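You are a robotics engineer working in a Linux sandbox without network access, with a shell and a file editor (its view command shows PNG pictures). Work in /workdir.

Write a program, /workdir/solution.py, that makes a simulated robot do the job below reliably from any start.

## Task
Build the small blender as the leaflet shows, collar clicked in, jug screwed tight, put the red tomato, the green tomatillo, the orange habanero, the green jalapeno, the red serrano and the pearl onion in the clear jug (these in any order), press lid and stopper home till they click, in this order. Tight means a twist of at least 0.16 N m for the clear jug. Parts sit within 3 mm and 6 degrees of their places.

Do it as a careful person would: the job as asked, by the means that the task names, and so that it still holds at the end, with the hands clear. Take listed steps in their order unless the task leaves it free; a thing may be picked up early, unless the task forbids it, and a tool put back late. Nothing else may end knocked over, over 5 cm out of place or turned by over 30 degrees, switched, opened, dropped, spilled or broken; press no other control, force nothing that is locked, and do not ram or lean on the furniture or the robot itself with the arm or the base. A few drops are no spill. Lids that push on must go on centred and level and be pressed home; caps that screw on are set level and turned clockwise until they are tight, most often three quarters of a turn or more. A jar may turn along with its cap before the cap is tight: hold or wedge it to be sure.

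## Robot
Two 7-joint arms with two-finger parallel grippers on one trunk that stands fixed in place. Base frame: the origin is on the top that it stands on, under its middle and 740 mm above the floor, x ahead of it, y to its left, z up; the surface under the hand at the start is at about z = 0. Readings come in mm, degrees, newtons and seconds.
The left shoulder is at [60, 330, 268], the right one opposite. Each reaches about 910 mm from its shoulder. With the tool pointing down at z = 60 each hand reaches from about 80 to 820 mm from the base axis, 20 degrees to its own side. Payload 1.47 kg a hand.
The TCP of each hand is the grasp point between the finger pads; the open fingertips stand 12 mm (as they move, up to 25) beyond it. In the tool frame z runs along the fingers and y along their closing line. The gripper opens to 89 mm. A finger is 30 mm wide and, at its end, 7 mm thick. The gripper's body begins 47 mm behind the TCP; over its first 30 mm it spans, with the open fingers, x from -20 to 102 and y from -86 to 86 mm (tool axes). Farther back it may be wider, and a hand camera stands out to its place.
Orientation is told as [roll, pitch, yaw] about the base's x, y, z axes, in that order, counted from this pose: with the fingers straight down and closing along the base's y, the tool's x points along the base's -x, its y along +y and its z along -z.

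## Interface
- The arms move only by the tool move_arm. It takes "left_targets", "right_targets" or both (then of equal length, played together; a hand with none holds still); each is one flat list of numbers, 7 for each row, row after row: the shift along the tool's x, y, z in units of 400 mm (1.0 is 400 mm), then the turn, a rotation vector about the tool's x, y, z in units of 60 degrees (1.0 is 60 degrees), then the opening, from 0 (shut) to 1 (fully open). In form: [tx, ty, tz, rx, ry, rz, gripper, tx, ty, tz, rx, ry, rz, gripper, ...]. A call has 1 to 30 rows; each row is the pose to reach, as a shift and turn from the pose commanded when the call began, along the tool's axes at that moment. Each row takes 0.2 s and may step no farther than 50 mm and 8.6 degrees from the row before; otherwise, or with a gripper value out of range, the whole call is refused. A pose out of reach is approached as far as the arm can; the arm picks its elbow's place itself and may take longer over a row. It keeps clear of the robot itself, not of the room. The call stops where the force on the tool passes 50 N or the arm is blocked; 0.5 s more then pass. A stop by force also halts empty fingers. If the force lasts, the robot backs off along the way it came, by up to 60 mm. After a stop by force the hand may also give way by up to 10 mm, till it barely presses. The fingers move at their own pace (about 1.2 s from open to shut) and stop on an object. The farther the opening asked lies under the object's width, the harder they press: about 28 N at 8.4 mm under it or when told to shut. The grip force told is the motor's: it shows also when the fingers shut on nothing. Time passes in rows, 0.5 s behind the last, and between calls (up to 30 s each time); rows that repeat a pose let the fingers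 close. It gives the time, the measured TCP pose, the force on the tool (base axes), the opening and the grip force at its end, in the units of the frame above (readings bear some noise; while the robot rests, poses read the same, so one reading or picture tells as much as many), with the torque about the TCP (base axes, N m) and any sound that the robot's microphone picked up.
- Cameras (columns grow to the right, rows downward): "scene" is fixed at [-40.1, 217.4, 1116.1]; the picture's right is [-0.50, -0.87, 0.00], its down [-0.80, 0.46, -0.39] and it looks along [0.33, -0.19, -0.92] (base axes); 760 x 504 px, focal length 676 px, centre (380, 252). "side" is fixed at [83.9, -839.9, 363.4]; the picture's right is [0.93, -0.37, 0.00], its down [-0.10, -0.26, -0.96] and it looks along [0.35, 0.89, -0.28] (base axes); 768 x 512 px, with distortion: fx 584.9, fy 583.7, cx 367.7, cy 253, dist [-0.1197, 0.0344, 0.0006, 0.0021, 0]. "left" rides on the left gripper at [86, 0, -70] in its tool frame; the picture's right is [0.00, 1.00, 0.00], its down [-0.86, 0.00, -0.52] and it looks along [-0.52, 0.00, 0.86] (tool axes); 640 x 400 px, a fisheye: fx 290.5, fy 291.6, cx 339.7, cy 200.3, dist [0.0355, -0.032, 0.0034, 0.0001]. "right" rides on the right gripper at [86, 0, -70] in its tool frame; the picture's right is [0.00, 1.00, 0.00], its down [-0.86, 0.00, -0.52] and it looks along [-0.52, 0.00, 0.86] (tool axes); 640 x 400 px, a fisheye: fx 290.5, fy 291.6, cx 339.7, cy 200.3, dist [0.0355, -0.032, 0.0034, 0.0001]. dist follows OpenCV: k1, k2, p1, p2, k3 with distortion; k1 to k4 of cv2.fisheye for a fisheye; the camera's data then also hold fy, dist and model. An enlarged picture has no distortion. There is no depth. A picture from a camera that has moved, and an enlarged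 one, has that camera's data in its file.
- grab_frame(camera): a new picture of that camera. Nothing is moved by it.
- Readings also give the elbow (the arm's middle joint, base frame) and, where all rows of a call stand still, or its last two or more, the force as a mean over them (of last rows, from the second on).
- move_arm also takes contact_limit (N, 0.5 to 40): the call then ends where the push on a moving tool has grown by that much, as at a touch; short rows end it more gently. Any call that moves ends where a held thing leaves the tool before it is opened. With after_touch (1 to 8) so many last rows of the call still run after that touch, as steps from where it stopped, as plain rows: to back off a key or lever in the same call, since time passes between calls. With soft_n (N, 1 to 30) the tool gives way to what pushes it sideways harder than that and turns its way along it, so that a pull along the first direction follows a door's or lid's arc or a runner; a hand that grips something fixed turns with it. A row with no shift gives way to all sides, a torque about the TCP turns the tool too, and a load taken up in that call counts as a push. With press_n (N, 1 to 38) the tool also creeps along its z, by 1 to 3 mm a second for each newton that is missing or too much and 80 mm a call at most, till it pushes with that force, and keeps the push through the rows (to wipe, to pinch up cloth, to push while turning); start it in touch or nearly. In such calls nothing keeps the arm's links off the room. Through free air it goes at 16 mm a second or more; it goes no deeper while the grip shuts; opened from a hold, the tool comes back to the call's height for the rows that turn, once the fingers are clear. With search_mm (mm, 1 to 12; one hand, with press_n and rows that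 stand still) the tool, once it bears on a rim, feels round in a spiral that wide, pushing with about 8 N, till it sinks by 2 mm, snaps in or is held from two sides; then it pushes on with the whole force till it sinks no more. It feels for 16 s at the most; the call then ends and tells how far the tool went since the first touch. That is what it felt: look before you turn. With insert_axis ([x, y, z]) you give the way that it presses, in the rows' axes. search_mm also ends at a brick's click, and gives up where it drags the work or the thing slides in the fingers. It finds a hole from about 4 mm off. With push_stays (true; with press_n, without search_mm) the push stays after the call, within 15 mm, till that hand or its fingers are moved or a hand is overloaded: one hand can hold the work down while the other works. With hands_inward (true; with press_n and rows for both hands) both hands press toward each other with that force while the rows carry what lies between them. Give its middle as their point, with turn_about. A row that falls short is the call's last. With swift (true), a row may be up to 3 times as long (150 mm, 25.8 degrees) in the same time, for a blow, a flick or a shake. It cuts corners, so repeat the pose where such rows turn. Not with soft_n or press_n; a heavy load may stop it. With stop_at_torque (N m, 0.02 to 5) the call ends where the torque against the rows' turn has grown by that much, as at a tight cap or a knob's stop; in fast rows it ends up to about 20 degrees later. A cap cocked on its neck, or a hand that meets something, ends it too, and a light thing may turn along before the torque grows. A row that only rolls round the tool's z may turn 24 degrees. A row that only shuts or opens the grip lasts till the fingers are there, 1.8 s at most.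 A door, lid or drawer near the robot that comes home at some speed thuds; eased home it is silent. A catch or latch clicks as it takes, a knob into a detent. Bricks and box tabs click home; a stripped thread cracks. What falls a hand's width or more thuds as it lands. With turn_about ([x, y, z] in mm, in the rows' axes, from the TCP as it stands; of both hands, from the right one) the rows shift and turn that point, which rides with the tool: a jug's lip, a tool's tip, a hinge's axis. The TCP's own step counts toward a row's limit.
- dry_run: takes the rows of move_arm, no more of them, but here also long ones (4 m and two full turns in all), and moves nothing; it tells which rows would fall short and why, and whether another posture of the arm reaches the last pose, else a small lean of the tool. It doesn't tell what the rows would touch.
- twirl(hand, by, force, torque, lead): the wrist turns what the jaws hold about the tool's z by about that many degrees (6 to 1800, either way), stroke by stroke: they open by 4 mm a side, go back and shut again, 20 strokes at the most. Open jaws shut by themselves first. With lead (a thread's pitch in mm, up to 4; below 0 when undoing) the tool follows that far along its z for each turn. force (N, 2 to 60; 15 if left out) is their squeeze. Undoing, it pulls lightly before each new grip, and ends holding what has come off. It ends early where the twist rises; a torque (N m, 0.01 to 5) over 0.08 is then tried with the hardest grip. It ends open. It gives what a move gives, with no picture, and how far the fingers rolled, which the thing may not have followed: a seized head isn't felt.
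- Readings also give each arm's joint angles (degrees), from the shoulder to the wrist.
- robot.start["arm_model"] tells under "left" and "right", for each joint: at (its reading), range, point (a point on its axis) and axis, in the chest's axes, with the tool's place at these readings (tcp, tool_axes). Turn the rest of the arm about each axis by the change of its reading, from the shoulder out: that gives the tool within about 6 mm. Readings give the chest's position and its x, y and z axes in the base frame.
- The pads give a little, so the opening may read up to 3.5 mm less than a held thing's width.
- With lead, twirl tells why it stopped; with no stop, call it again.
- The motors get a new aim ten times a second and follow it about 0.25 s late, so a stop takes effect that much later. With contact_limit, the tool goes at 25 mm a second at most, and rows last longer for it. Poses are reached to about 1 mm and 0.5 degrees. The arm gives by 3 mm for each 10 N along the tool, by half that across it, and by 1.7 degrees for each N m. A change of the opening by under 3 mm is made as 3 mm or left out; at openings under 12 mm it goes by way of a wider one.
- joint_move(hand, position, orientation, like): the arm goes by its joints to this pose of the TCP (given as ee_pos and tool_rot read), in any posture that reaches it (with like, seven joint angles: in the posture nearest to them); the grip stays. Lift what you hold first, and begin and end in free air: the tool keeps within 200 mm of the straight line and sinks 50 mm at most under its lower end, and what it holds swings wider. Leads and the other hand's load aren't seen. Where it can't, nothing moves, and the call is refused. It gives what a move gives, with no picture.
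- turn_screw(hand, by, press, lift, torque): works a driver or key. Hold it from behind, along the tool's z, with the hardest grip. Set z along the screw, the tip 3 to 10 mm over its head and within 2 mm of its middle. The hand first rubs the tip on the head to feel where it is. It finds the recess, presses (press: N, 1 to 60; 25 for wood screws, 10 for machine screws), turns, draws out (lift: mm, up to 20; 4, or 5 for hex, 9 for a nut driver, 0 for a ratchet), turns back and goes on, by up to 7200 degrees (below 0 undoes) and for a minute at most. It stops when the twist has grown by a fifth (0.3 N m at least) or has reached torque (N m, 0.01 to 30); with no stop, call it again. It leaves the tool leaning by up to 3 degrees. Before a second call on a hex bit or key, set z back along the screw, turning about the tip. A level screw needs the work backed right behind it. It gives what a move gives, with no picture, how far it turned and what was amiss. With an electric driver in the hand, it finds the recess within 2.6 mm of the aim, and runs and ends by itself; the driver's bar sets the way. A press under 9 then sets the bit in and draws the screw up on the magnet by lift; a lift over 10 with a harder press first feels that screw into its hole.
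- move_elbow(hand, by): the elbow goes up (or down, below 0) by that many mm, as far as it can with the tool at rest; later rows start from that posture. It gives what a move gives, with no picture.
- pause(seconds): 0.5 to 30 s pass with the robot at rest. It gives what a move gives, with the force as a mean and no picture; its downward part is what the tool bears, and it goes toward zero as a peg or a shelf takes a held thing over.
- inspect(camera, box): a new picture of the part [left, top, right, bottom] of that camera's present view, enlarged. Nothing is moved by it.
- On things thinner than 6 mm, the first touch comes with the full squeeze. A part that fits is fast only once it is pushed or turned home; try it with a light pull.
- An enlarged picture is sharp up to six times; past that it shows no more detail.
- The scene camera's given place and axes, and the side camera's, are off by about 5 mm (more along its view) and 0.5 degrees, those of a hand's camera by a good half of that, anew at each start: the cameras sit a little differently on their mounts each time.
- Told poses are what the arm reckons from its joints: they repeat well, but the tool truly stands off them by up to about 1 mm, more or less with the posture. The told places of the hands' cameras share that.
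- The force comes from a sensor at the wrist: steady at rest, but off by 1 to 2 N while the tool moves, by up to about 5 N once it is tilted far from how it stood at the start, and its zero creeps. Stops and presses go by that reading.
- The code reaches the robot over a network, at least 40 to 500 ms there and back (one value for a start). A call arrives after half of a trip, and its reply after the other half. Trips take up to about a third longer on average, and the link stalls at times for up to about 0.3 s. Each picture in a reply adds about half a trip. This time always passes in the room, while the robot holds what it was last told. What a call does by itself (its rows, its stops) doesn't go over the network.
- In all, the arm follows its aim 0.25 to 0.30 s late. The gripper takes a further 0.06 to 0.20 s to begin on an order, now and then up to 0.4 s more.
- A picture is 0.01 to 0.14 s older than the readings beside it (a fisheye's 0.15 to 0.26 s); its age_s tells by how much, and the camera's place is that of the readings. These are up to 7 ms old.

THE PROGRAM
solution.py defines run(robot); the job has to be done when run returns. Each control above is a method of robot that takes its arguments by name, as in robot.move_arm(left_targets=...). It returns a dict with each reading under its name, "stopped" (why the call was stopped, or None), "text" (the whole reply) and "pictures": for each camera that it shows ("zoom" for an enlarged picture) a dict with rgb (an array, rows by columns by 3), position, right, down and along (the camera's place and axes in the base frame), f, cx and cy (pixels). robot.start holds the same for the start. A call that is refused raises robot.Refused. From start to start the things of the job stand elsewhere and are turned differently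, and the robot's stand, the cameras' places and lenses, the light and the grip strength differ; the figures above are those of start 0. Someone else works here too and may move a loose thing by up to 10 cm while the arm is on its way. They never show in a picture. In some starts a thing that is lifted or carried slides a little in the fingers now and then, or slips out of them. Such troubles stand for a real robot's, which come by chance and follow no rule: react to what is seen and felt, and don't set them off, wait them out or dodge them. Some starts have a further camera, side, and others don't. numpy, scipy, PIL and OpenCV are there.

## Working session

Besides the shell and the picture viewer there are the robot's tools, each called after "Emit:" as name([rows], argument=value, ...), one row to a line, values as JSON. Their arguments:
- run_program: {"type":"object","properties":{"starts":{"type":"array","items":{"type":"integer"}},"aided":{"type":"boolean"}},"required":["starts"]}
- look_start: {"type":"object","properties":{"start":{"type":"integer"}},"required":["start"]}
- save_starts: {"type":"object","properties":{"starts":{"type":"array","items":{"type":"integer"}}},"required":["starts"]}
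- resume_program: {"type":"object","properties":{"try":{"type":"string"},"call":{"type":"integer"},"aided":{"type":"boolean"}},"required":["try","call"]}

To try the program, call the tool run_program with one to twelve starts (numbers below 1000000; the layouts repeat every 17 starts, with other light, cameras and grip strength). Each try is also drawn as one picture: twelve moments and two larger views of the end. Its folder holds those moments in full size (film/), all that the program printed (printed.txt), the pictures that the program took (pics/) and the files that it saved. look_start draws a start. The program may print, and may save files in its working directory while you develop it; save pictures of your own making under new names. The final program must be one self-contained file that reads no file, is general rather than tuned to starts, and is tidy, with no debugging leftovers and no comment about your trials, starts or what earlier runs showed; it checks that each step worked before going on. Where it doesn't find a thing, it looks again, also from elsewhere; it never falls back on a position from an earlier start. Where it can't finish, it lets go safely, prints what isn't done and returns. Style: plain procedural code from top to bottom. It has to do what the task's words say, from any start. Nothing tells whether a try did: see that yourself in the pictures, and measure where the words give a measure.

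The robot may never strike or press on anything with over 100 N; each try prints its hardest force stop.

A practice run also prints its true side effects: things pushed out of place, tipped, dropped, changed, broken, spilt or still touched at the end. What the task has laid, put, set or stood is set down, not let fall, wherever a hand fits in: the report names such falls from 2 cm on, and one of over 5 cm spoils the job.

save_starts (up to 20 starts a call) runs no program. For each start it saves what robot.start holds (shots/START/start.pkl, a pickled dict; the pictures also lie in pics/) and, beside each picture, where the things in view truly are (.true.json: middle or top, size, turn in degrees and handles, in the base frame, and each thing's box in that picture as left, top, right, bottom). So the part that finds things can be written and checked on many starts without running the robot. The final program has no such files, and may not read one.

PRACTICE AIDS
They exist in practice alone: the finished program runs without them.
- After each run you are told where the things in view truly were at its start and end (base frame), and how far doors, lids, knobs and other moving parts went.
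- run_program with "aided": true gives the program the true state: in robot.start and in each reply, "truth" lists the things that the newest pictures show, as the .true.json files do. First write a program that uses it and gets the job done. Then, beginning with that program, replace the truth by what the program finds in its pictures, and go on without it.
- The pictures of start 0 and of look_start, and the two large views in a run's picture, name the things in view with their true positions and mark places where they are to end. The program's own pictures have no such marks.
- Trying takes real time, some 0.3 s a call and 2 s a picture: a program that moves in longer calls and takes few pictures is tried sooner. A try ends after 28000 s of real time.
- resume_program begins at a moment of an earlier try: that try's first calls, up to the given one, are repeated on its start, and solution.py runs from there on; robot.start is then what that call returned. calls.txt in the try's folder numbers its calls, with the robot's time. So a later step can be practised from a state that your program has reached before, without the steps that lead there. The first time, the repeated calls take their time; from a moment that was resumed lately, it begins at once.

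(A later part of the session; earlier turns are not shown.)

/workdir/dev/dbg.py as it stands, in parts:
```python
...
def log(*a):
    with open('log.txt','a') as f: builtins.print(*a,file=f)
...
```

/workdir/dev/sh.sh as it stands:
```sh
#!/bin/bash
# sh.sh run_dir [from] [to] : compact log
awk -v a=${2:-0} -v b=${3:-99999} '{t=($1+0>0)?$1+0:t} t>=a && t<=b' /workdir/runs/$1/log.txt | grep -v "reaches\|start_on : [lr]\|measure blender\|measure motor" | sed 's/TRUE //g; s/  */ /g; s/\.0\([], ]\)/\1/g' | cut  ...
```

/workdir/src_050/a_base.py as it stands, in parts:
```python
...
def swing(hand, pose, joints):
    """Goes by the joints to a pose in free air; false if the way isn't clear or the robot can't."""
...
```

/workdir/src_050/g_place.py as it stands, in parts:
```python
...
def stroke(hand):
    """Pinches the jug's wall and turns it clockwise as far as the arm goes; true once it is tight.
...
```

Emit:
run_program(starts=[55,28,154,156,158,159,161,162,163,164,166,168], aided=true)

```text
start 55: the program ran to its end; ended at 200 s after 127 calls; force stops 0; side effects: none; picture: runs/050_start55/film.png
truly, at the start (base frame, mm): teal motor unit middle [324.0, 84.0, 52.0], turned -179.0 degrees; steel rotor middle [437.0, 295.0, 27.0], turned -40.0 degrees; red gasket middle [288.0, 330.0, 18.0], turned -90.0 degrees; black jug collar middle [318.0, 247.0, 18.0], turned -109.0 degrees; clear jug middle [431.0, 444.0, 44.0], turned 2.0 degrees; red tomato middle [476.0, -370.0, 26.0], turned -17.0 degrees; mini jug top [408.0, 487.0, 50.0], turned 2.0 degrees; green tomatillo middle [437.0, -309.0, 23.0], turned -17.0 degrees; orange habanero middle [418.0, -408.0, 23.0], turned -17.0 degrees; green jalapeno middle [351.0,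 -452.0, 16.0], turned 41.0 degrees; red serrano middle [311.0, -393.0, 14.0], turned 22.0 degrees; pearl onion middle [379.0, -349.0, 24.0], turned -57.0 degrees; teal jug lid middle [347.0, -236.0, 22.0], turned 123.0 degrees; black lid stopper middle [248.0, -324.0, 20.0], turned 123.0 degrees; blender leaflet middle [628.0, 102.0, 133.0], turned -91.0 degrees; grey prep board middle [337.0, -332.0, 4.0], turned 123.0 degrees
truly, at the end (base frame, mm): teal motor unit middle [231.0, 110.0, 52.0], turned -175.0 degrees; steel rotor middle [437.0, 295.0, 27.0], turned -40.0 degrees; red gasket middle [288.0, 330.0, 18.0], turned -90.0 degrees; black jug collar middle [318.0, 247.0, 18.0], turned -109.0 degrees; clear jug middle [431.0, 444.0, 44.0], turned 2.0 degrees; red tomato middle [476.0, -370.0, 26.0], turned -17.0 degrees; mini jug top [408.0, 487.0, 50.0], turned 2.0 degrees; green tomatillo middle [437.0, -309.0, 23.0], turned -17.0 degrees; orange habanero middle [418.0, -408.0, 23.0], turned -17.0 degrees; green jalapeno middle [351.0, -452.0, 16.0], turned 41.0 degrees; red serrano middle [311.0, -393.0, 14.0], turned 22.0 degrees; pearl onion middle [379.0, -349.0, 24.0], turned -57.0 degrees; teal jug lid middle [347.0, -236.0, 22.0], turned 123.0 degrees; black lid stopper middle [248.0, -324.0, 20.0], turned 123.0 degrees; striped tortilla cloth middle [330.0, 608.0, 18.0], its own corners [[436.0, 572.0, 4.0], [384.0, 652.0, 7.0], [282.0, 581.0, 8.0], [367.0, 604.0, 22.0]], 19% lying open; yellow prep board middle [370.0, 345.0, 10.0], turned -90.0 degrees
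truly, parts that move: window handle turns from 0 (shut) to 90 (open) degrees: 0 at the start, 0 to 0 on the way, 0 at the end
Stopped because the motor wasn't found. Not done: looking the table over, clicking the collar in, setting the rotor in, laying the gasket in, screwing the jug on, putting the tomato in, putting the tomatillo in, putting the onion in, putting the habanero in, putting the jalapeno in, putting the serrano in, pressing the lid home, pressing the stopper home.

start 28: the program ran to its end; ended at 1072 s after 804 calls; force stops 0; side effects: none; picture: runs/050_start28/film.png
truly, at the start (base frame, mm): teal motor unit middle [408.0, -264.0, 52.0], turned -68.0 degrees; steel rotor middle [334.0, 159.0, 27.0], turned -43.0 degrees; red gasket middle [282.0, 48.0, 18.0], turned -97.0 degrees; black jug collar middle [451.0, -57.0, 18.0], turned 40.0 degrees; clear jug middle [524.0, 161.0, 43.0], turned -20.0 degrees; red tomato middle [217.0, -726.0, 26.0], turned -112.0 degrees; mini jug top [519.0, 209.0, 50.0], turned -20.0 degrees; green tomatillo middle [280.0, -692.0, 23.0], turned -112.0 degrees; orange habanero middle [184.0, -665.0, 23.0], turned -112.0 degrees; green jalapeno middle [145.0, -595.0, 16.0], turned -54.0 degrees; red serrano middle [207.0, -560.0, 14.0], turned -73.0 degrees; pearl onion middle [246.0, -631.0, 24.0], turned -152.0 degrees; teal jug lid middle [361.0, -608.0, 22.0], turned 28.0 degrees; black lid stopper middle [282.0, -503.0, 20.0], turned 28.0 degrees; yellow prep board middle [365.0, 53.0, 10.0], turned -97.0 degrees; blender leaflet middle [630.0, -230.0, 133.0], turned -91.0 degrees
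truly, at the end (base frame, mm): teal motor unit middle [407.0, -266.0, 52.0], turned -71.0 degrees; steel rotor middle [410.0, -265.0, 105.0], turned -114.0 degrees; red gasket middle [410.0, -264.0, 102.0], turned -56.0 degrees; black jug collar middle [410.0, -264.0, 102.0], turned -72.0 degrees; clear jug middle [432.0, -269.0, 179.0], turned -12.0 degrees; red tomato middle [422.0, -260.0, 139.0], turned 6.0 degrees; mini jug top [410.0, -264.0, 136.0], turned -12.0 degrees; green tomatillo middle [392.0, -277.0, 146.0], turned -55.0 degrees; orange habanero middle [436.0, -256.0, 175.0], turned -124.0 degrees; green jalapeno middle [396.0, -244.0, 138.0], turned 33.0 degrees; red serrano middle [421.0, -289.0, 142.0], turned 29.0 degrees; pearl onion middle [408.0, -264.0, 174.0], turned -121.0 degrees; teal jug lid middle [410.0, -264.0, 260.0], turned 153.0 degrees; black lid stopper middle [410.0, -264.0, 276.0], turned 64.0 degrees; grey prep board middle [266.0, -591.0, 4.0], turned 28.0 degrees; striped tortilla cloth middle [330.0, 308.0, 18.0], its own corners [[436.0, 272.0, 4.0], [384.0, 352.0, 7.0], [282.0, 281.0, 8.0], [367.0, 304.0, 22.0]], 19% lying open
truly, parts that move: window handle turns from 0 (shut) to 90 (open) degrees: 0 at the start, 0 to 0 on the way, 0 at the end
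The blender is built, filled and closed.

start 154: the program ran to its end; ended at 963 s after 768 calls; force stops 0; side effects: none; picture: runs/050_start154/film.png
truly, at the start (base frame, mm): teal motor unit middle [402.0, -177.0, 52.0], turned 10.0 degrees; steel rotor middle [468.0, 57.0, 27.0], turned 179.0 degrees; red gasket middle [295.0, 72.0, 18.0], turned -89.0 degrees; black jug collar middle [203.0, 32.0, 10.0], turned -56.0 degrees; clear jug middle [456.0, 194.0, 44.0], turned -78.0 degrees; red tomato middle [264.0, -424.0, 26.0], turned 103.0 degrees; mini jug top [494.0, 225.0, 50.0], turned -78.0 degrees; green tomatillo middle [232.0, -489.0, 23.0], turned 103.0 degrees; orange habanero middle [326.0, -456.0, 23.0], turned 103.0 degrees; green jalapeno middle [398.0, -491.0, 16.0], turned 161.0 degrees; red serrano middle [367.0, -555.0, 14.0], turned 142.0 degrees; pearl onion middle [295.0, -519.0, 24.0], turned 63.0 degrees; teal jug lid middle [214.0, -603.0, 22.0], turned -117.0 degrees; black lid stopper middle [339.0, -644.0, 20.0], turned -117.0 degrees; blender leaflet middle [630.0, -158.0, 133.0], turned -90.0 degrees; yellow prep board middle [376.0, 88.0, 10.0], turned -89.0 degrees
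truly, at the end (base frame, mm): teal motor unit middle [400.0, -179.0, 52.0], turned 6.0 degrees; steel rotor middle [400.0, -174.0, 105.0], turned 155.0 degrees; red gasket middle [398.0, -176.0, 102.0], turned -179.0 degrees; black jug collar middle [400.0, -175.0, 102.0], turned -173.0 degrees; clear jug middle [393.0, -154.0, 179.0], turned 107.0 degrees; red tomato middle [403.0, -187.0, 139.0], turned 116.0 degrees; mini jug top [400.0, -175.0, 136.0], turned 107.0 degrees; green tomatillo middle [401.0, -152.0, 147.0], turned 171.0 degrees; orange habanero middle [423.0, -168.0, 161.0], turned 136.0 degrees; green jalapeno middle [408.0, -204.0, 160.0], turned -160.0 degrees; red serrano middle [397.0, -176.0, 164.0], turned -115.0 degrees; pearl onion middle [373.0, -172.0, 153.0], turned 115.0 degrees; teal jug lid middle [400.0, -175.0, 260.0], turned -1.0 degrees; black lid stopper middle [400.0, -175.0, 276.0], turned -106.0 degrees; grey prep board middle [302.0, -564.0, 4.0], turned -117.0 degrees; striped tortilla cloth middle [330.0, 358.0, 18.0], its own corners [[436.0, 322.0, 4.0], [385.0, 402.0, 7.0], [282.0, 331.0, 8.0], [368.0, 354.0, 22.0]], 19% lying open
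truly, parts that move: window handle turns from 0 (shut) to 90 (open) degrees: 0 at the start, 0 to 0 on the way, 0 at the end
The blender is built, filled and closed.

start 156: the program ran to its end; ended at 1195 s after 901 calls; force stops 1, the hardest at 56 N; side effects: none; picture: runs/050_start156/film.png
truly, at the start (base frame, mm): teal motor unit middle [318.0, -246.0, 52.0], turned 13.0 degrees; steel rotor middle [378.0, -38.0, 28.0], turned -88.0 degrees; red gasket middle [294.0, 31.0, 18.0], turned -88.0 degrees; black jug collar middle [476.0, -44.0, 18.0], turned -79.0 degrees; clear jug middle [330.0, 157.0, 44.0], turned 159.0 degrees; red tomato middle [249.0, -745.0, 26.0], turned -94.0 degrees; mini jug top [334.0, 109.0, 50.0], turned 159.0 degrees; green tomatillo middle [299.0, -693.0, 23.0], turned -94.0 degrees; orange habanero middle [199.0, -696.0, 23.0], turned -95.0 degrees; green jalapeno middle [141.0, -641.0, 16.0], turned -36.0 degrees; red serrano middle [190.0, -589.0, 14.0], turned -55.0 degrees; pearl onion middle [248.0, -646.0, 24.0], turned -134.0 degrees; teal jug lid middle [351.0, -589.0, 22.0], turned 46.0 degrees; black lid stopper middle [244.0, -513.0, 20.0], turned 46.0 degrees; yellow prep board middle [376.0, 48.0, 10.0], turned -88.0 degrees; blender leaflet middle [629.0, -231.0, 133.0], turned -89.0 degrees
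truly, at the end (base frame, mm): teal motor unit middle [316.0, -246.0, 52.0], turned 10.0 degrees; steel rotor middle [316.0, -244.0, 105.0], turned -107.0 degrees; red gasket middle [314.0, -244.0, 102.0], turned 140.0 degrees; black jug collar middle [315.0, -243.0, 102.0], turned -167.0 degrees; clear jug middle [306.0, -223.0, 179.0], turned 114.0 degrees; red tomato middle [303.0, -240.0, 139.0], turned 13.0 degrees; mini jug top [315.0, -243.0, 136.0], turned 114.0 degrees; green tomatillo middle [337.0, -247.0, 147.0], turned -8.0 degrees; orange habanero middle [315.0, -268.0, 158.0], turned 5.0 degrees; green jalapeno middle [317.0, -238.0, 165.0], turned 51.0 degrees; red serrano middle [326.0, -232.0, 123.0], turned -98.0 degrees; pearl onion middle [292.0, -227.0, 169.0], turned -17.0 degrees; teal jug lid middle [315.0, -243.0, 260.0], turned 103.0 degrees; black lid stopper middle [315.0, -243.0, 276.0], turned 89.0 degrees; grey prep board middle [255.0, -601.0, 4.0], turned 46.0 degrees; striped tortilla cloth middle [330.0, 308.0, 18.0], its own corners [[436.0, 272.0, 4.0], [384.0, 352.0, 7.0], [282.0, 281.0, 8.0], [367.0, 304.0, 22.0]], 19% lying open
The blender is built, filled and closed.

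start 158: the program ran to its end; ended at 1448 s after 940 calls; force stops 0; side effects: none; picture: runs/050_start158/film.png
truly, at the start (base frame, mm): teal motor unit middle [304.0, -250.0, 52.0], turned -42.0 degrees; steel rotor middle [273.0, 5.0, 27.0], turned -134.0 degrees; red gasket middle [238.0, 80.0, 18.0], turned -90.0 degrees; black jug collar middle [405.0, 126.0, 18.0], turned -93.0 degrees; clear jug middle [330.0, 232.0, 45.0], turned -174.0 degrees; red tomato middle [369.0, -463.0, 26.0], turned 123.0 degrees; mini jug top [353.0, 191.0, 56.0], turned -174.0 degrees; green tomatillo middle [361.0, -535.0, 23.0], turned 123.0 degrees; orange habanero middle [439.0, -471.0, 23.0], turned 123.0 degrees; green jalapeno middle [519.0, -479.0, 16.0], turned -178.0 degrees; red serrano middle [512.0, -550.0, 14.0], turned 162.0 degrees; pearl onion middle [431.0, -541.0, 24.0], turned 83.0 degrees; teal jug lid middle [385.0, -649.0, 22.0], turned -97.0 degrees; black lid stopper middle [516.0, -644.0, 20.0], turned -97.0 degrees; yellow prep board middle [320.0, 95.0, 10.0], turned -90.0 degrees; grey prep board middle [453.0, -581.0, 4.0], turned -97.0 degrees
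truly, at the end (base frame, mm): teal motor unit middle [291.0, -251.0, 52.0], turned -56.0 degrees; steel rotor middle [294.0, -250.0, 105.0], turned -175.0 degrees; red gasket middle [295.0, -247.0, 102.0], turned -55.0 degrees; black jug collar middle [294.0, -249.0, 102.0], turned -55.0 degrees; clear jug middle [316.0, -250.0, 179.0], turned -5.0 degrees; red tomato middle [304.0, -257.0, 140.0], turned -151.0 degrees; mini jug top [294.0, -249.0, 136.0], turned -5.0 degrees; green tomatillo middle [277.0, -236.0, 146.0], turned 61.0 degrees; orange habanero middle [275.0, -265.0, 155.0], turned 89.0 degrees; green jalapeno middle [302.0, -277.0, 162.0], turned -158.0 degrees; red serrano middle [296.0, -251.0, 166.0], turned 168.0 degrees; pearl onion middle [309.0, -226.0, 157.0], turned 176.0 degrees; teal jug lid middle [294.0, -249.0, 260.0], turned -12.0 degrees; black lid stopper middle [294.0, -249.0, 276.0], turned -41.0 degrees; striped tortilla cloth middle [280.0, 358.0, 18.0], its own corners [[386.0, 322.0, 4.0], [335.0, 402.0, 7.0], [232.0, 331.0, 8.0], [318.0, 354.0, 22.0]], 19% lying open; grey prep board middle [454.0, -582.0, 4.0], turned -97.0 degrees
truly, parts that move: window handle turns from 0 (shut) to 90 (open) degrees: 0 at the start, 0 to 0 on the way, 0 at the end; window sash turns from 0 (shut) to 80 (open) degrees: 0 at the start, 0 to 0 on the way, 0 at the end
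The blender is built, filled and closed.

start 159: the program ran to its end; ended at 990 s after 776 calls; force stops 0; side effects: none; picture: runs/050_start159/film.png
truly, at the start (base frame, mm): teal motor unit middle [389.0, -196.0, 52.0], turned -80.0 degrees; steel rotor middle [326.0, 60.0, 27.0], turned -49.0 degrees; red gasket middle [288.0, 145.0, 18.0], turned -93.0 degrees; black jug collar middle [460.0, 57.0, 18.0], turned -27.0 degrees; clear jug middle [389.0, 247.0, 44.0], turned 145.0 degrees; red tomato middle [517.0, -432.0, 26.0], turned 36.0 degrees; mini jug top [382.0, 199.0, 50.0], turned 145.0 degrees; green tomatillo middle [445.0, -428.0, 23.0], turned 36.0 degrees; orange habanero middle [513.0, -502.0, 23.0], turned 36.0 degrees; green jalapeno middle [509.0, -582.0, 16.0], turned 94.0 degrees; red serrano middle [437.0, -579.0, 14.0], turned 75.0 degrees; pearl onion middle [442.0, -498.0, 24.0], turned -4.0 degrees; teal jug lid middle [333.0, -457.0, 22.0], turned 176.0 degrees; black lid stopper middle [344.0, -588.0, 20.0], turned 176.0 degrees; blender leaflet middle [629.0, -124.0, 133.0], turned -89.0 degrees; yellow prep board middle [371.0, 155.0, 10.0], turned -93.0 degrees
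truly, at the end (base frame, mm): teal motor unit middle [390.0, -195.0, 52.0], turned -83.0 degrees; steel rotor middle [394.0, -194.0, 105.0], turned -170.0 degrees; red gasket middle [394.0, -196.0, 102.0], turned 175.0 degrees; black jug collar middle [393.0, -195.0, 102.0], turned -81.0 degrees; clear jug middle [371.0, -192.0, 179.0], turned 174.0 degrees; red tomato middle [403.0, -185.0, 140.0], turned 96.0 degrees; mini jug top [393.0, -195.0, 136.0], turned 174.0 degrees; green tomatillo middle [380.0, -213.0, 148.0], turned 151.0 degrees; orange habanero middle [371.0, -184.0, 152.0], turned 65.0 degrees; green jalapeno middle [393.0, -194.0, 169.0], turned -165.0 degrees; red serrano middle [393.0, -227.0, 169.0], turned -177.0 degrees; pearl onion middle [413.0, -213.0, 159.0], turned 30.0 degrees; teal jug lid middle [393.0, -195.0, 260.0], turned -129.0 degrees; black lid stopper middle [393.0, -195.0, 276.0], turned -83.0 degrees; striped tortilla cloth middle [330.0, 408.0, 18.0], its own corners [[436.0, 372.0, 4.0], [385.0, 452.0, 7.0], [282.0, 381.0, 8.0], [368.0, 404.0, 22.0]], 19% lying open; grey prep board middle [404.0, -521.0, 4.0], turned 176.0 degrees
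truly, parts that move: window handle turns from 0 (shut) to 90 (open) degrees: 0 at the start, 0 to 0 on the way, 0 at the end; window sash turns from 0 (shut) to 80 (open) degrees: 0 at the start, 0 to 0 on the way, 0 at the end
The blender is built, filled and closed.

start 161: the program ran to its end; ended at 1163 s after 798 calls; force stops 0; side effects: none; picture: runs/050_start161/film.png
truly, at the start (base frame, mm): teal motor unit middle [328.0, -173.0, 52.0], turned -68.0 degrees; steel rotor middle [203.0, 158.0, 27.0], turned 20.0 degrees; red gasket middle [230.0, 78.0, 18.0], turned -89.0 degrees; black jug collar middle [232.0, 1.0, 18.0], turned -89.0 degrees; clear jug middle [430.0, 152.0, 44.0], turned 176.0 degrees; red tomato middle [269.0, -441.0, 26.0], turned 106.0 degrees; mini jug top [448.0, 107.0, 50.0], turned 176.0 degrees; green tomatillo middle [240.0, -507.0, 23.0], turned 106.0 degrees; orange habanero middle [332.0, -469.0, 23.0], turned 106.0 degrees; green jalapeno middle [406.0, -500.0, 16.0], turned 164.0 degrees; red serrano middle [379.0, -566.0, 14.0], turned 145.0 degrees; pearl onion middle [304.0, -534.0, 24.0], turned 66.0 degrees; teal jug lid middle [228.0, -622.0, 22.0], turned -114.0 degrees; black lid stopper middle [355.0, -657.0, 20.0], turned -114.0 degrees; blender leaflet middle [560.0, -163.0, 133.0], turned -89.0 degrees; yellow prep board middle [312.0, 94.0, 10.0], turned -89.0 degrees
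truly, at the end (base frame, mm): teal motor unit middle [326.0, -176.0, 52.0], turned -72.0 degrees; steel rotor middle [329.0, -175.0, 105.0], turned -52.0 degrees; red gasket middle [328.0, -176.0, 102.0], turned 163.0 degrees; black jug collar middle [329.0, -175.0, 102.0], turned -75.0 degrees; clear jug middle [351.0, -174.0, 179.0], turned 2.0 degrees; red tomato middle [337.0, -165.0, 139.0], turned -179.0 degrees; mini jug top [329.0, -175.0, 136.0], turned 2.0 degrees; green tomatillo middle [314.0, -191.0, 149.0], turned 178.0 degrees; orange habanero middle [343.0, -195.0, 157.0], turned -169.0 degrees; green jalapeno middle [330.0, -151.0, 169.0], turned -131.0 degrees; red serrano middle [330.0, -180.0, 168.0], turned -151.0 degrees; pearl onion middle [306.0, -159.0, 161.0], turned 93.0 degrees; teal jug lid middle [329.0, -175.0, 260.0], turned 43.0 degrees; black lid stopper middle [329.0, -175.0, 276.0], turned -45.0 degrees; grey prep board middle [313.0, -578.0, 4.0], turned -114.0 degrees; striped tortilla cloth middle [280.0, 358.0, 18.0], its own corners [[386.0, 322.0, 4.0], [334.0, 402.0, 7.0], [232.0, 331.0, 8.0], [317.0, 354.0, 22.0]], 19% lying open
The blender is built, filled and closed.

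start 162: the program ran to its end; ended at 895 s after 727 calls; force stops 0; side effects: none; picture: runs/050_start162/film.png
truly, at the start (base frame, mm): teal motor unit middle [302.0, -227.0, 52.0], turned -120.0 degrees; steel rotor middle [401.0, 39.0, 27.0], turned -14.0 degrees; red gasket middle [273.0, 50.0, 18.0], turned -88.0 degrees; black jug collar middle [275.0, -27.0, 18.0], turned -88.0 degrees; clear jug middle [352.0, 157.0, 44.0], turned -1.0 degrees; red tomato middle [426.0, -612.0, 26.0], turned 0.0 degrees; mini jug top [331.0, 201.0, 50.0], turned -1.0 degrees; green tomatillo middle [371.0, -565.0, 23.0], turned 0.0 degrees; orange habanero middle [382.0, -665.0, 23.0], turned 0.0 degrees; green jalapeno middle [331.0, -727.0, 16.0], turned 58.0 degrees; red serrano middle [275.0, -683.0, 14.0], turned 39.0 degrees; pearl onion middle [327.0, -620.0, 24.0], turned -40.0 degrees; teal jug lid middle [263.0, -522.0, 22.0], turned 140.0 degrees; black lid stopper middle [195.0, -635.0, 20.0], turned 140.0 degrees; yellow prep board middle [355.0, 67.0, 10.0], turned -88.0 degrees; grey prep board middle [282.0, -617.0, 4.0], turned 140.0 degrees
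truly, at the end (base frame, mm): teal motor unit middle [300.0, -228.0, 52.0], turned -124.0 degrees; steel rotor middle [304.0, -230.0, 105.0], turned -63.0 degrees; red gasket middle [302.0, -230.0, 102.0], turned -103.0 degrees; black jug collar middle [303.0, -230.0, 102.0], turned -125.0 degrees; clear jug middle [298.0, -209.0, 179.0], turned 103.0 degrees; red tomato middle [316.0, -231.0, 139.0], turned 49.0 degrees; mini jug top [303.0, -230.0, 136.0], turned 103.0 degrees; green tomatillo middle [281.0, -225.0, 147.0], turned 96.0 degrees; orange habanero middle [294.0, -255.0, 145.0], turned -155.0 degrees; green jalapeno middle [321.0, -254.0, 161.0], turned -138.0 degrees; red serrano middle [304.0, -237.0, 166.0], turned 24.0 degrees; pearl onion middle [306.0, -203.0, 159.0], turned 29.0 degrees; teal jug lid middle [303.0, -230.0, 260.0], turned 174.0 degrees; black lid stopper middle [303.0, -230.0, 276.0], turned -66.0 degrees; grey prep board middle [282.0, -617.0, 4.0], turned 140.0 degrees; striped tortilla cloth middle [330.0, 308.0, 18.0], its own corners [[436.0, 272.0, 4.0], [384.0, 352.0, 7.0], [282.0, 281.0, 8.0], [367.0, 304.0, 22.0]], 19% lying open
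The blender is built, filled and closed.

start 163: the program ran to its end; ended at 1388 s after 892 calls; force stops 0; side effects: none; picture: runs/050_start163/film.png
truly, at the start (base frame, mm): teal motor unit middle [400.0, -191.0, 52.0], turned 171.0 degrees; steel rotor middle [419.0, 71.0, 27.0], turned 109.0 degrees; red gasket middle [275.0, 120.0, 18.0], turned -88.0 degrees; black jug collar middle [278.0, 43.0, 18.0], turned -88.0 degrees; clear jug middle [436.0, 217.0, 44.0], turned -82.0 degrees; red tomato middle [304.0, -624.0, 26.0], turned -143.0 degrees; mini jug top [476.0, 245.0, 50.0], turned -82.0 degrees; green tomatillo middle [376.0, -627.0, 23.0], turned -143.0 degrees; orange habanero middle [307.0, -554.0, 23.0], turned -143.0 degrees; green jalapeno middle [310.0, -474.0, 16.0], turned -84.0 degrees; red serrano middle [381.0, -476.0, 14.0], turned -104.0 degrees; pearl onion middle [378.0, -557.0, 24.0], turned 177.0 degrees; teal jug lid middle [488.0, -596.0, 22.0], turned -3.0 degrees; black lid stopper middle [474.0, -465.0, 20.0], turned -3.0 degrees; blender leaflet middle [614.0, -122.0, 133.0], turned -89.0 degrees; yellow prep board middle [356.0, 138.0, 10.0], turned -88.0 degrees
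truly, at the end (base frame, mm): teal motor unit middle [402.0, -190.0, 52.0], turned 168.0 degrees; steel rotor middle [400.0, -193.0, 105.0], turned 65.0 degrees; red gasket middle [401.0, -194.0, 102.0], turned 90.0 degrees; black jug collar middle [401.0, -194.0, 102.0], turned 167.0 degrees; clear jug middle [385.0, -209.0, 179.0], turned -136.0 degrees; red tomato middle [391.0, -186.0, 139.0], turned -86.0 degrees; mini jug top [401.0, -194.0, 136.0], turned -136.0 degrees; green tomatillo middle [419.0, -208.0, 146.0], turned -144.0 degrees; orange habanero middle [392.0, -216.0, 155.0], turned 36.0 degrees; green jalapeno middle [398.0, -196.0, 168.0], turned -16.0 degrees; red serrano middle [396.0, -175.0, 167.0], turned -55.0 degrees; pearl onion middle [420.0, -176.0, 160.0], turned -105.0 degrees; teal jug lid middle [401.0, -194.0, 260.0], turned 47.0 degrees; black lid stopper middle [401.0, -194.0, 276.0], turned 33.0 degrees; striped tortilla cloth middle [330.0, 408.0, 18.0], its own corners [[436.0, 372.0, 4.0], [384.0, 452.0, 7.0], [282.0, 381.0, 8.0], [367.0, 404.0, 22.0]], 19% lying open; grey prep board middle [416.0, -533.0, 4.0], turned -3.0 degrees
truly, parts that move: window handle turns from 0 (shut) to 90 (open) degrees: 0 at the start, 0 to 0 on the way, 0 at the end; window sash turns from 0 (shut) to 80 (open) degrees: 0 at the start, 0 to 0 on the way, 0 at the end
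The blender is built, filled and closed.

start 164: the program ran to its end; ended at 1262 s after 876 calls; force stops 0; side effects: none; picture: runs/050_start164/film.png
truly, at the start (base frame, mm): teal motor unit middle [408.0, -264.0, 52.0], turned -68.0 degrees; steel rotor middle [334.0, 159.0, 27.0], turned -43.0 degrees; red gasket middle [282.0, 48.0, 18.0], turned -97.0 degrees; black jug collar middle [451.0, -57.0, 18.0], turned 40.0 degrees; clear jug middle [524.0, 160.0, 43.0], turned -20.0 degrees; red tomato middle [217.0, -727.0, 26.0], turned -112.0 degrees; mini jug top [520.0, 208.0, 50.0], turned -20.0 degrees; green tomatillo middle [280.0, -692.0, 23.0], turned -112.0 degrees; orange habanero middle [184.0, -665.0, 23.0], turned -112.0 degrees; green jalapeno middle [145.0, -595.0, 16.0], turned -54.0 degrees; red serrano middle [207.0, -560.0, 14.0], turned -73.0 degrees; pearl onion middle [246.0, -631.0, 24.0], turned -152.0 degrees; teal jug lid middle [360.0, -609.0, 22.0], turned 28.0 degrees; black lid stopper middle [282.0, -503.0, 20.0], turned 28.0 degrees; yellow prep board middle [365.0, 52.0, 10.0], turned -97.0 degrees; blender leaflet middle [630.0, -230.0, 133.0], turned -91.0 degrees
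truly, at the end (base frame, mm): teal motor unit middle [406.0, -266.0, 52.0], turned -72.0 degrees; steel rotor middle [409.0, -265.0, 105.0], turned -115.0 degrees; red gasket middle [410.0, -264.0, 102.0], turned -54.0 degrees; black jug collar middle [409.0, -265.0, 102.0], turned -73.0 degrees; clear jug middle [431.0, -270.0, 179.0], turned -13.0 degrees; red tomato middle [421.0, -259.0, 139.0], turned 8.0 degrees; mini jug top [409.0, -265.0, 136.0], turned -13.0 degrees; green tomatillo middle [389.0, -272.0, 145.0], turned -63.0 degrees; orange habanero middle [415.0, -288.0, 151.0], turned 34.0 degrees; green jalapeno middle [396.0, -248.0, 155.0], turned -98.0 degrees; red serrano middle [420.0, -270.0, 163.0], turned -11.0 degrees; pearl onion middle [426.0, -243.0, 170.0], turned -95.0 degrees; teal jug lid middle [409.0, -265.0, 260.0], turned 78.0 degrees; black lid stopper middle [409.0, -265.0, 276.0], turned 79.0 degrees; grey prep board middle [266.0, -591.0, 4.0], turned 28.0 degrees; striped tortilla cloth middle [330.0, 308.0, 18.0], its own corners [[436.0, 272.0, 4.0], [385.0, 352.0, 7.0], [282.0, 281.0, 8.0], [368.0, 304.0, 22.0]], 19% lying open
truly, parts that move: window handle turns from 0 (shut) to 90 (open) degrees: 0 at the start, 0 to 0 on the way, 0 at the end
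The blender is built, filled and closed.

start 166: the program ran to its end; ended at 1012 s after 756 calls; force stops 0; side effects: none; picture: runs/050_start166/film.png
truly, at the start (base frame, mm): teal motor unit middle [325.0, 36.0, 52.0], turned 104.0 degrees; steel rotor middle [478.0, 192.0, 27.0], turned -121.0 degrees; red gasket middle [288.0, 280.0, 18.0], turned -90.0 degrees; black jug collar middle [309.0, 410.0, 18.0], turned -37.0 degrees; clear jug middle [477.0, 414.0, 44.0], turned 129.0 degrees; red tomato middle [172.0, -241.0, 26.0], turned 151.0 degrees; mini jug top [457.0, 370.0, 50.0], turned 129.0 degrees; green tomatillo middle [198.0, -308.0, 23.0], turned 151.0 degrees; orange habanero middle [237.0, -216.0, 23.0], turned 151.0 degrees; green jalapeno middle [311.0, -186.0, 16.0], turned -151.0 degrees; red serrano middle [338.0, -252.0, 14.0], turned -170.0 degrees; pearl onion middle [263.0, -281.0, 24.0], turned 111.0 degrees; teal jug lid middle [272.0, -398.0, 22.0], turned -69.0 degrees; black lid stopper middle [386.0, -332.0, 20.0], turned -69.0 degrees; yellow prep board middle [370.0, 295.0, 10.0], turned -90.0 degrees; blender leaflet middle [625.0, 30.0, 133.0], turned -90.0 degrees
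truly, at the end (base frame, mm): teal motor unit middle [325.0, 37.0, 52.0], turned 101.0 degrees; steel rotor middle [321.0, 37.0, 105.0], turned -142.0 degrees; red gasket middle [322.0, 35.0, 102.0], turned -149.0 degrees; black jug collar middle [322.0, 36.0, 102.0], turned -76.0 degrees; clear jug middle [300.0, 33.0, 179.0], turned -171.0 degrees; red tomato middle [320.0, 24.0, 139.0], turned 167.0 degrees; mini jug top [321.0, 36.0, 136.0], turned -171.0 degrees; green tomatillo middle [320.0, 59.0, 148.0], turned -135.0 degrees; orange habanero middle [298.0, 36.0, 158.0], turned 48.0 degrees; green jalapeno middle [320.0, 37.0, 169.0], turned -115.0 degrees; red serrano middle [332.0, 7.0, 156.0], turned -157.0 degrees; pearl onion middle [347.0, 41.0, 160.0], turned 82.0 degrees; teal jug lid middle [321.0, 36.0, 260.0], turned -59.0 degrees; black lid stopper middle [321.0, 36.0, 276.0], turned -25.0 degrees; striped tortilla cloth middle [330.0, 558.0, 18.0], its own corners [[436.0, 522.0, 4.0], [384.0, 602.0, 7.0], [282.0, 531.0, 8.0], [367.0, 554.0, 22.0]], 19% lying open
truly, parts that move: window handle turns from 0 (shut) to 90 (open) degrees: 0 at the start, 0 to 0 on the way, 0 at the end
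The blender is built, filled and closed.

start 168: the program ran to its end; ended at 1023 s after 747 calls; force stops 0; side effects: none; picture: runs/050_start168/film.png
truly, at the start (base frame, mm): teal motor unit middle [387.0, 184.0, 52.0], turned -179.0 degrees; steel rotor middle [242.0, 513.0, 27.0], turned 164.0 degrees; red gasket middle [288.0, 430.0, 18.0], turned -90.0 degrees; black jug collar middle [253.0, 343.0, 18.0], turned 9.0 degrees; clear jug middle [411.0, 392.0, 45.0], turned -92.0 degrees; red tomato middle [153.0, -132.0, 26.0], turned -168.0 degrees; mini jug top [455.0, 412.0, 50.0], turned -92.0 degrees; green tomatillo middle [217.0, -165.0, 23.0], turned -168.0 degrees; orange habanero middle [185.0, -70.0, 23.0], turned -168.0 degrees; green jalapeno middle [221.0, 2.0, 16.0], turned -109.0 degrees; red serrano middle [286.0, -30.0, 14.0], turned -129.0 degrees; pearl onion middle [248.0, -102.0, 24.0], turned 152.0 degrees; teal jug lid middle [332.0, -184.0, 22.0], turned -28.0 degrees; black lid stopper middle [374.0, -59.0, 20.0], turned -28.0 degrees; yellow prep board middle [370.0, 445.0, 10.0], turned -90.0 degrees; blender leaflet middle [617.0, 205.0, 133.0], turned -89.0 degrees
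truly, at the end (base frame, mm): teal motor unit middle [386.0, 185.0, 52.0], turned 179.0 degrees; steel rotor middle [386.0, 181.0, 105.0], turned 88.0 degrees; red gasket middle [387.0, 182.0, 102.0], turned 176.0 degrees; black jug collar middle [386.0, 181.0, 102.0], turned 2.0 degrees; clear jug middle [367.0, 171.0, 179.0], turned -152.0 degrees; red tomato middle [398.0, 179.0, 139.0], turned -140.0 degrees; mini jug top [386.0, 181.0, 136.0], turned -152.0 degrees; green tomatillo middle [364.0, 182.0, 145.0], turned -104.0 degrees; orange habanero middle [379.0, 157.0, 158.0], turned -77.0 degrees; green jalapeno middle [385.0, 179.0, 168.0], turned -33.0 degrees; red serrano middle [412.0, 200.0, 150.0], turned -37.0 degrees; pearl onion middle [384.0, 207.0, 160.0], turned 179.0 degrees; teal jug lid middle [386.0, 181.0, 260.0], turned 3.0 degrees; black lid stopper middle [386.0, 181.0, 276.0], turned -15.0 degrees; yellow prep board middle [370.0, 445.0, 10.0], turned -90.0 degrees; striped tortilla cloth middle [330.0, 708.0, 18.0], its own corners [[436.0, 672.0, 4.0], [384.0, 752.0, 7.0], [282.0, 681.0, 8.0], [367.0, 704.0, 22.0]], 19% lying open
truly, parts that move: window sash turns from 0 (shut) to 80 (open) degrees: 0 at the start, 0 to 0 on the way, 0 at the end
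The blender is built, filled and closed.
```

```bash
cd /workdir && cat > dev/scan.sh <<'EOF'
#!/bin/bash
for r in /workdir/runs/$1_start${2:-*}; do echo "== $r"; grep "DRIFT\|LOOSE\|BACKOFF\|False\|stop=[^N]\|NO \|find_blender\|feel_in\|SLID\|swing.*near" $r/log.txt | grep -v "touch.*False\|stroke.*False\|torque grew\|heard=snap" | sed 's/TRUE //; s/\.0\([], ]\)/\1/g; s/  */ /g; s/ from \[.*//' | cut -c1-${W:-140} | uniq | head -${N:-30}; echo "tamps $(grep -c tamp_gasket $r/log.txt)"; done
EOF
chmod +x dev/scan.sh; W=150 dev/sh.sh 050_start55 | cut -c1-150; dev/scan.sh 050 "1*"; dev/scan.sh 050 28
```

```text
 34 survey : coll:3,572 gask:3,723 haba:5,849 jala:3,453 jug:7,716 lid:3,306 moto:3,22 onio:4,502 roto:1,625 serr:4,443 stop:5,435 toma:3,178 toma:4,5
 55 calibrate left: False err [ 91.58 -25.61 -4.73] tilt 0.0/0 yaw -5
 62 sight motor left: #9 False err [ 91.58 -25.61 -4.73] tilt 0.0/0 yaw -5
 67 sight motor left: #10 False err [ 91.58 -25.61 -4.73] tilt 0.0/0 yaw -5
 73 sight motor right: #11 False err [ 91.58 -25.61 -4.73] tilt 0.0/0 yaw -5
 78 sight motor right: #12 False err [ 91.58 -25.61 -4.73] tilt 0.0/0 yaw -5
 104 survey : coll:2,1010 gask:0,723 haba:2,849 jala:1,443 jug:18,841 lid:3,352 moto:458,3 onio:2,742 roto:1,625 serr:1,168 stop:3,434 toma:3,173 toma
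 114 sight motor right: #19 False err [ 91.58 -25.61 -4.73] tilt 0.0/0 yaw -5
 120 sight motor left: #20 False err [ 91.58 -25.61 -4.73] tilt 0.0/0 yaw -5
 128 sight motor right: #21 False err [ 91.58 -25.61 -4.73] tilt 0.0/0 yaw -5
 133 sight motor left: #22 False err [ 91.58 -25.61 -4.73] tilt 0.0/0 yaw -5
 138 sight motor left: #23 False err [ 91.58 -25.61 -4.73] tilt 0.0/0 yaw -5
 165 survey : coll:3,575 gask:1,727 haba:5,849 jala:5,457 jug:3,45 lid:3,349 moto:365,7 onio:4,925 roto:1,363 serr:3,167 stop:4,130 toma:3,178 toma:4,
 176 sight motor left: #30 False err [ 91.58 -25.61 -4.73] tilt 0.0/0 yaw -5
 180 sight motor left: #31 False err [ 91.58 -25.61 -4.73] tilt 0.0/0 yaw -5
 186 sight motor right: #32 False err [ 91.58 -25.61 -4.73] tilt 0.0/0 yaw -5
 191 sight motor left: #33 False err [ 91.58 -25.61 -4.73] tilt 0.0/0 yaw -5
 198 sight motor right: #34 False err [ 91.58 -25.61 -4.73] tilt 0.0/0 yaw -5
== /workdir/runs/050_start154
 873 sight stopper right: #70 False err [-124. 42. 0.] tilt 0.0/0
 877 sight stopper right: #71 False err [-124. 42. 0.] tilt 0.0/0
 885 sight stopper left: #72 False err [-124. 42. 0.] tilt 0.0/0
 933 feel_in stopper right: True took 4s by [ 0. -0.2 -5.3] stopper [400, -175, 278] yaw -107 tilt 1 z [266, 291]
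tamps 0
== /workdir/runs/050_start156
 139 feel_in collar right: True took 6s by [-0.7 0.2 -7.5] collar [317, -243, 106] yaw -164 tilt 0 z [96, 116]
 393 sight_hanging_jug left: False ctr-err [-1.14 8.9 10.83] yaw 5 tilt 0.3/3 foot [ -0.15 0.86 130.24] motor err [-0.16 -0.53 -0. ] tilt 0.
 393 bring jug left: False
 396 DRIFT jug move_arm start_on z=399 by [ 3.4 1.9 -0. ] w=6 f=27.8
 407 find_blender : right
 416 DRIFT jug joint_move swing left z=400 by [0.5 1.1 3.5] w=4.8 f=26.7
 [move_arm t=442.1 stop=stopped in row 1 (left hand): the force on the tool passed its limit a reach=False heard=None]
 442 DRIFT jug move_arm settle left z=270 by [-4.7 -2.2 -0.1] w=5.2 f=26.4
 442 lower jug left: False
 445 DRIFT jug move_arm start_on z=401 by [1.7 2.9 1.8] w=4.8 f=26.8
 469 sight_hanging_jug left: False ctr-err [-0.86 6.83 9.44] yaw 0 tilt 0.1/3 foot [ -0.43 -0.09 131.77] motor err [ 0.4 0.06 -0. ] tilt 0.0
 469 bring jug left: False
 484 find_blender : right
 510 sight_hanging_jug left: False ctr-err [-7.47 3.85 10.63] yaw -3 tilt 0.4/3 foot [ 1.46 -0.87 130.81] motor err [ 0.21 -0.09 -0. ] tilt 
 510 bring jug left: False
BACKOFF 523 jug [347.3 220. 117.5] 3.2 26.1 jug [311, 149, 46] yaw 152 tilt 82 z [-43, 135]
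 560 DRIFT jug joint_move swing left z=401 by [3.1 0.3 4.6] w=8.4 f=28.2
 734 DRIFT tomato move_arm start_on z=270 by [-0.6 0.2 2.9] w=39.2 f=4.7
 1020 DRIFT serrano move_arm close_view right z=400 by [-1.8 0.5 1.4] w=14.4 f=4.6
 1164 feel_in stopper right: True took 7s by [-0.1 -0.8 -4. ] stopper [316, -243, 280] yaw 88 tilt 0 z [268, 292]
tamps 2
== /workdir/runs/050_start158
 56 calibrate right: False err [89.8 10.65 -1.9 ] tilt 0.0/0 yaw 44
 137 find_blender : right
 137 slide_back : SLID motor [235, -259, 52] yaw -56 tilt 0 z [0, 103]
 150 start_on : NO WAY of 36
 150 calibrate left: False err [0.34 0.31 0. ] tilt 0.0/0 yaw 1
 209 find_blender : right
 209 slide_back : SLID motor [242, -261, 52] yaw -54 tilt 0 z [0, 103]
 221 start_on : NO WAY of 36
 221 calibrate left: False err [-0.01 -0.03 0. ] tilt 0.0/0 yaw 1
 280 find_blender : right
 280 slide_back : SLID motor [289, -252, 52] yaw -51 tilt 0 z [0, 103]
 628 DRIFT jug move_arm orbit left z=260 by [ 1.1 -2.2 -3.7] w=8.8 f=28.1
 633 catch_thread left: False
 633 lower jug left: False
 666 lower jug left: False
 682 DRIFT jug move_arm close_view right z=283 by [1.7 2.8 1.9] w=8.8 f=28.1
 1416 feel_in stopper right: True took 14s by [-0.2 0.9 -4.3] stopper [294, -248, 279] yaw -42 tilt 6 z [265, 294]
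tamps 0
== /workdir/runs/050_start159
 399 DRIFT jug move_arm orbit left z=255 by [-3. 1.1 -2.2] w=9.1 f=28.1
 919 sight stopper left: #72 False err [-14. 648. 0.] tilt 0.0/0
 926 sight stopper right: #73 False err [-14. 648. 0.] tilt 0.0/0
tamps 2
== /workdir/runs/050_start161
 268 DRIFT gasket move_arm close_view right z=270 by [ 0.7 -1.6 -1. ] w=6.4 f=26.9
 268 bring gasket right: False
 283 find_blender : left
 442 travel right: NO TRAVEL
 474 DRIFT jug move_arm orbit left z=253 by [-2.8 -3.4 -1.2] w=9.6 f=28.1
 1084 sight stopper right: #75 False err [-130. 33. 0.] tilt 0.0/0
tamps 2
== /workdir/runs/050_start162
 294 travel left: NO TRAVEL
 308 swing left: near room 183/183/325 arm 7/7/337
 325 DRIFT jug move_arm orbit right z=252 by [-2.9 2.6 0.3] w=8.7 f=28.1
 469 DRIFT tomato move_arm take tomato right z=160 by [-1.1 0. 1.8] w=38.9 f=3.3
 850 DRIFT stopper move_arm start_on z=401 by [-0.7 -0.1 2.5] w=36.4 f=27.8
 871 feel_in stopper right: True took 4s by [-0.7 -0.1 -4.8] stopper [303, -230, 279] yaw -67 tilt 1 z [267, 292]
tamps 0
== /workdir/runs/050_start163
 [move_arm t=213.6 stop=stopped in row 4 (left hand): the held thing left the tool; the comman reach=False heard=None]
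 214 DRIFT rotor move_arm take rotor left z=143 by [-2.3 -0.3 84.1] w=0 f=23.1
BACKOFF 213.6 rotor [419.7 71.5 142.9] 0 23.1 rotor [418, 72, 27] yaw 106 tilt 0 z [8, 45]
 [joint_move t=332.6 stop=stopped (right hand): the held thing left the tool; the commanded pose reach=False heard=thud]
 333 DRIFT gasket joint_move swing right z=266 by [-97.7 -90.4 194.3] w=0 f=21.1
BACKOFF 332.6 gasket [371.8 -66.8 266.4] 0 21.1 gasket [349, 10, 15] yaw 129 tilt 165 z [4, 26]
 386 bring gasket left: False
 401 find_blender : right
 599 DRIFT jug move_arm take jug left z=232 by [-3.5 4.9 1.9] w=8.8 f=27.6
 607 DRIFT jug joint_move swing left z=399 by [ 1.7 -4.1 2.6] w=8.8 f=27.9
 642 feel_in jug left: True took 2s by [ 0.3 0.2 -0.9] jug [418, -187, 187] yaw 37 tilt 4 z [107, 267]
 655 catch_thread left: False
 655 lower jug left: False
 673 travel right: NO TRAVEL
 688 swing right: near room 184/170/268 arm 14/14/121
tamps 3
== /workdir/runs/050_start164
 565 travel left: NO TRAVEL
 565 start_on : NO WAY of 84
 565 travel left: NO TRAVEL
 565 start_on : NO WAY of 84
 565 travel left: NO TRAVEL
 565 start_on : NO WAY of 84
 572 swing left: near room 127/103/325 arm 14/14/410
 572 sight_hanging_jug right: False ctr-err [ 1.17 -0.43 -0.61] yaw 1 tilt 0.4/2 foot [ -0.17 -2.49 129.76] motor err [ 0.06 -0.09 0. ] tilt
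 572 bring jug right: False
 585 find_blender : left
 1232 feel_in stopper right: True took 8s by [-0.1 -0.7 -4.2] stopper [410, -265, 280] yaw 64 tilt 1 z [267, 293]
tamps 6
== /workdir/runs/050_start166
 152 feel_in collar left: True took 9s by [-0.3 -0.9 -9. ] collar [321, 35, 105] yaw -71 tilt 1 z [94, 116]
 386 DRIFT jug move_arm orbit left z=254 by [-1.6 0.6 -5.2] w=8.8 f=28.2
 536 DRIFT tomato joint_move swing right z=400 by [-0.1 -0.5 2.5] w=39.6 f=4.5
tamps 1
== /workdir/runs/050_start168
 337 travel right: NO TRAVEL
 340 swing right: near room 326/211/211 arm 373/16/16
 340 travel right: NO TRAVEL
 343 swing right: near room 210/210/325 arm 16/16/370
 349 travel right: NO TRAVEL
 357 swing right: near room 325/84/145 arm 372/22/90
 362 travel right: NO TRAVEL
tamps 1
== /workdir/runs/050_start28
 367 travel left: NO TRAVEL
 367 start_on : NO WAY of 84
 367 travel left: NO TRAVEL
 367 start_on : NO WAY of 84
 367 travel left: NO TRAVEL
 367 start_on : NO WAY of 84
 373 swing left: near room 123/100/325 arm 13/13/410
 373 sight_hanging_jug right: False ctr-err [ 0.64 1.21 -1.12] yaw 1 tilt 0.3/2 foot [ -0.39 -0.41 130.18] motor err [-0.06 0.55 0. ] tilt 0
 373 bring jug right: False
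 386 find_blender : left
 916 take lid right: False w=0 f=22.5 lid [295, -593, 22] yaw 27 tilt 0 z [8, 36]
BACKOFF 915.8 lid [ 361.4 -608.7 46. ] 0 22.5 lid [295, -593, 22] yaw 27 tilt 0 z [8, 36]
tamps 1
```

```bash
cd /workdir && W=200 dev/sh.sh 050_start156 350 445 | grep -v "swing.*refused"; echo; W=170 dev/sh.sh 050_start158 55 290 | grep -v "swing.*refused\|solve_mount"; echo;  W=170 dev/sh.sh 050_start158 610 670 | grep -v "swing.*refused"
```

```text
 355 measure jug: #34 sup 0.61 ctr-err [-0.02 -0.33 1.58] yaw 0 tilt 85.5/85
 363 touch left: False short [-0.59 0.01 -0.16] F [0.3 0.1 0. ] 
 364 gripped jug w=10.8 f=27.5 rel [ 51.7 -40.4 76.8]
 366 gripped jug w=8.4 f=0.2 rel [ 50.6 -48.1 74.9]
 368 take jug left: True w=6 f=26.5 jug [324, 150, 155] yaw 154 tilt 80 z [59, 252]
 before ctr-err [-1.19 8.75 11.07] yaw 5 tilt 0.3/3 foot [ -0.11 0.74 130.49] motor err [-0.16 -0.53 -0. ] tilt 0.0/0 yaw -1 jug [323, -274, 194] yaw -83 tilt 3 z [115, 274]
 393 locate_foot : gap 0.31 moved [ 1.19 21.39 -8.09]
 393 sight_hanging_jug left: False ctr-err [-1.14 8.9 10.83] yaw 5 tilt 0.3/3 foot [ -0.15 0.86 130.24] motor err [-0.16 -0.53 -0. ] tilt 0.0/0 yaw -1 jug [323, -274, 194] yaw -83 tilt 3 z [115, 272]
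 393 bring jug left: False
 396 DRIFT jug move_arm start_on z=399 by [ 3.4 1.9 -0. ] w=6 f=27.8
 407 find_blender : right
 416 DRIFT jug joint_move swing left z=400 by [0.5 1.1 3.5] w=4.8 f=26.7
 before ctr-err [-10.62 0.02 13.67] yaw 3 tilt 0.9/3 foot [ 0.96 -3.35 138.92] motor err [ 0.4 0.06 -0. ] tilt 0.0/0 yaw -1 jug [352, -246, 200] yaw -6 tilt 3 z [120, 280]
 434 locate_foot : gap 2.04 moved [-1.29 6.14 -6.33]
 434 sight_hanging_jug left: True ctr-err [-1.87 5.51 8.91] yaw 1 tilt 4.1/4 foot [ 13.4 -0.44 132.88] motor err [ 0.4 0.06 -0. ] tilt 0.0/0 yaw -1 jug [351, -248, 200] yaw -6 tilt 4 z [119, 281]
 434 bring jug left: True
 [move_arm t=442.1 stop=stopped in row 1 (left hand): the force on the tool passed its limit a reach=False heard=None]
 442 DRIFT jug move_arm settle left z=270 by [-4.7 -2.2 -0.1] w=5.2 f=26.4
 442 settle left: foot [ -2.45 -2.19 119.77]
 442 lower jug left: False
 445 DRIFT jug move_arm start_on z=401 by [1.7 2.9 1.8] w=4.8 f=26.8

 56 calibrate right: False err [89.8 10.65 -1.9 ] tilt 0.0/0 yaw 44
 82 calibrate right: True err [-0.41 0.12 0. ] tilt 0.0/0 yaw 1
 100 touch right: False short [-0.58 0.25 0.31] F [-0.1 -0.4 -0.1] 
 137 calibrate right: True err [0.34 0.31 0. ] tilt 0.0/0 yaw 1
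 137 find_blender : right
 137 slide_back : SLID motor [235, -259, 52] yaw -56 tilt 0 z [0, 103]
 150 start_on : NO WAY of 36
 150 calibrate left: False err [0.34 0.31 0. ] tilt 0.0/0 yaw 1
 173 touch right: False short [-0.87 0.14 -0.88] F [-0.1 -0.5 -0.3] 
 209 calibrate right: True err [-0.01 -0.03 0. ] tilt 0.0/0 yaw 1
 209 find_blender : right
 209 slide_back : SLID motor [242, -261, 52] yaw -54 tilt 0 z [0, 103]
 221 start_on : NO WAY of 36
 221 calibrate left: False err [-0.01 -0.03 0. ] tilt 0.0/0 yaw 1
 245 touch right: False short [-0.07 0.28 -0.19] F [-0.1 -0.7 -0.1] 
 280 calibrate right: True err [ 0.02 -0.36 0. ] tilt 0.0/0 yaw -1
 280 find_blender : right
 280 slide_back : SLID motor [289, -252, 52] yaw -51 tilt 0 z [0, 103]

 617 settle left: foot [ -0.23 -0.33 114.33]
 620 touch left: True short [0.4 0. 7.2] F [-0.2 -1.4 -0.1] [ 0.17 -0.33 109.53]jug [299, -271, 186] yaw -81 tilt 3 z [108, 264]
 623 orbit left: -19 tw -0.10 F [ 0.1 -0.4 1. ] z 260.4 rel 311 m -51 [289, -252] foot 108 tilt 3
 625 orbit left: -20 tw -0.03 F [0.6 0.6 0.3] z 260.5 rel 290 m -51 [289, -252] foot 108 tilt 3
 628 DRIFT jug move_arm orbit left z=260 by [ 1.1 -2.2 -3.7] w=8.8 f=28.1
 628 orbit left: -20 tw 0.08 F [0.4 1.5 0.5] z 260.4 rel 271 m -51 [289, -252] foot 108 tilt 3
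 629 touch left: False short [-0.6 -0.1 -0.5] F [ 1.2 0.4 -3.1] [ -1.24 -8.24 113.65]jug [278, -267, 192] yaw -140 tilt 2 z [114, 269]
 633 catch_thread left: False
 633 lower jug left: False
 before ctr-err [ 3.58 -4.03 -1.52] yaw 0 tilt 0.5/4 foot [ -1.1 -1.41 130.8 ] motor err [-0.06 -0.08 -0. ] tilt 0.0/0 yaw 0 jug [310, -249, 207] yaw -6 tilt 4 z [127, 28
 663 locate_foot : gap 0.06 moved [-0.61 1.44 -1.27]
 663 sight_hanging_jug left: True ctr-err [ 1.44 -2.26 -1.19] yaw -4 tilt 3.3/4 foot [ -6.61 -0.63 130.89] motor err [-0.06 -0.08 -0. ] tilt 0.0/0 yaw 0 jug [309, -249, 2
 663 bring jug left: True
 [move_arm t=665.7 stop=None reach=True heard=None]
 666 settle left: foot [ -0.4 0.53 121.65]
 666 lower jug left: False
```

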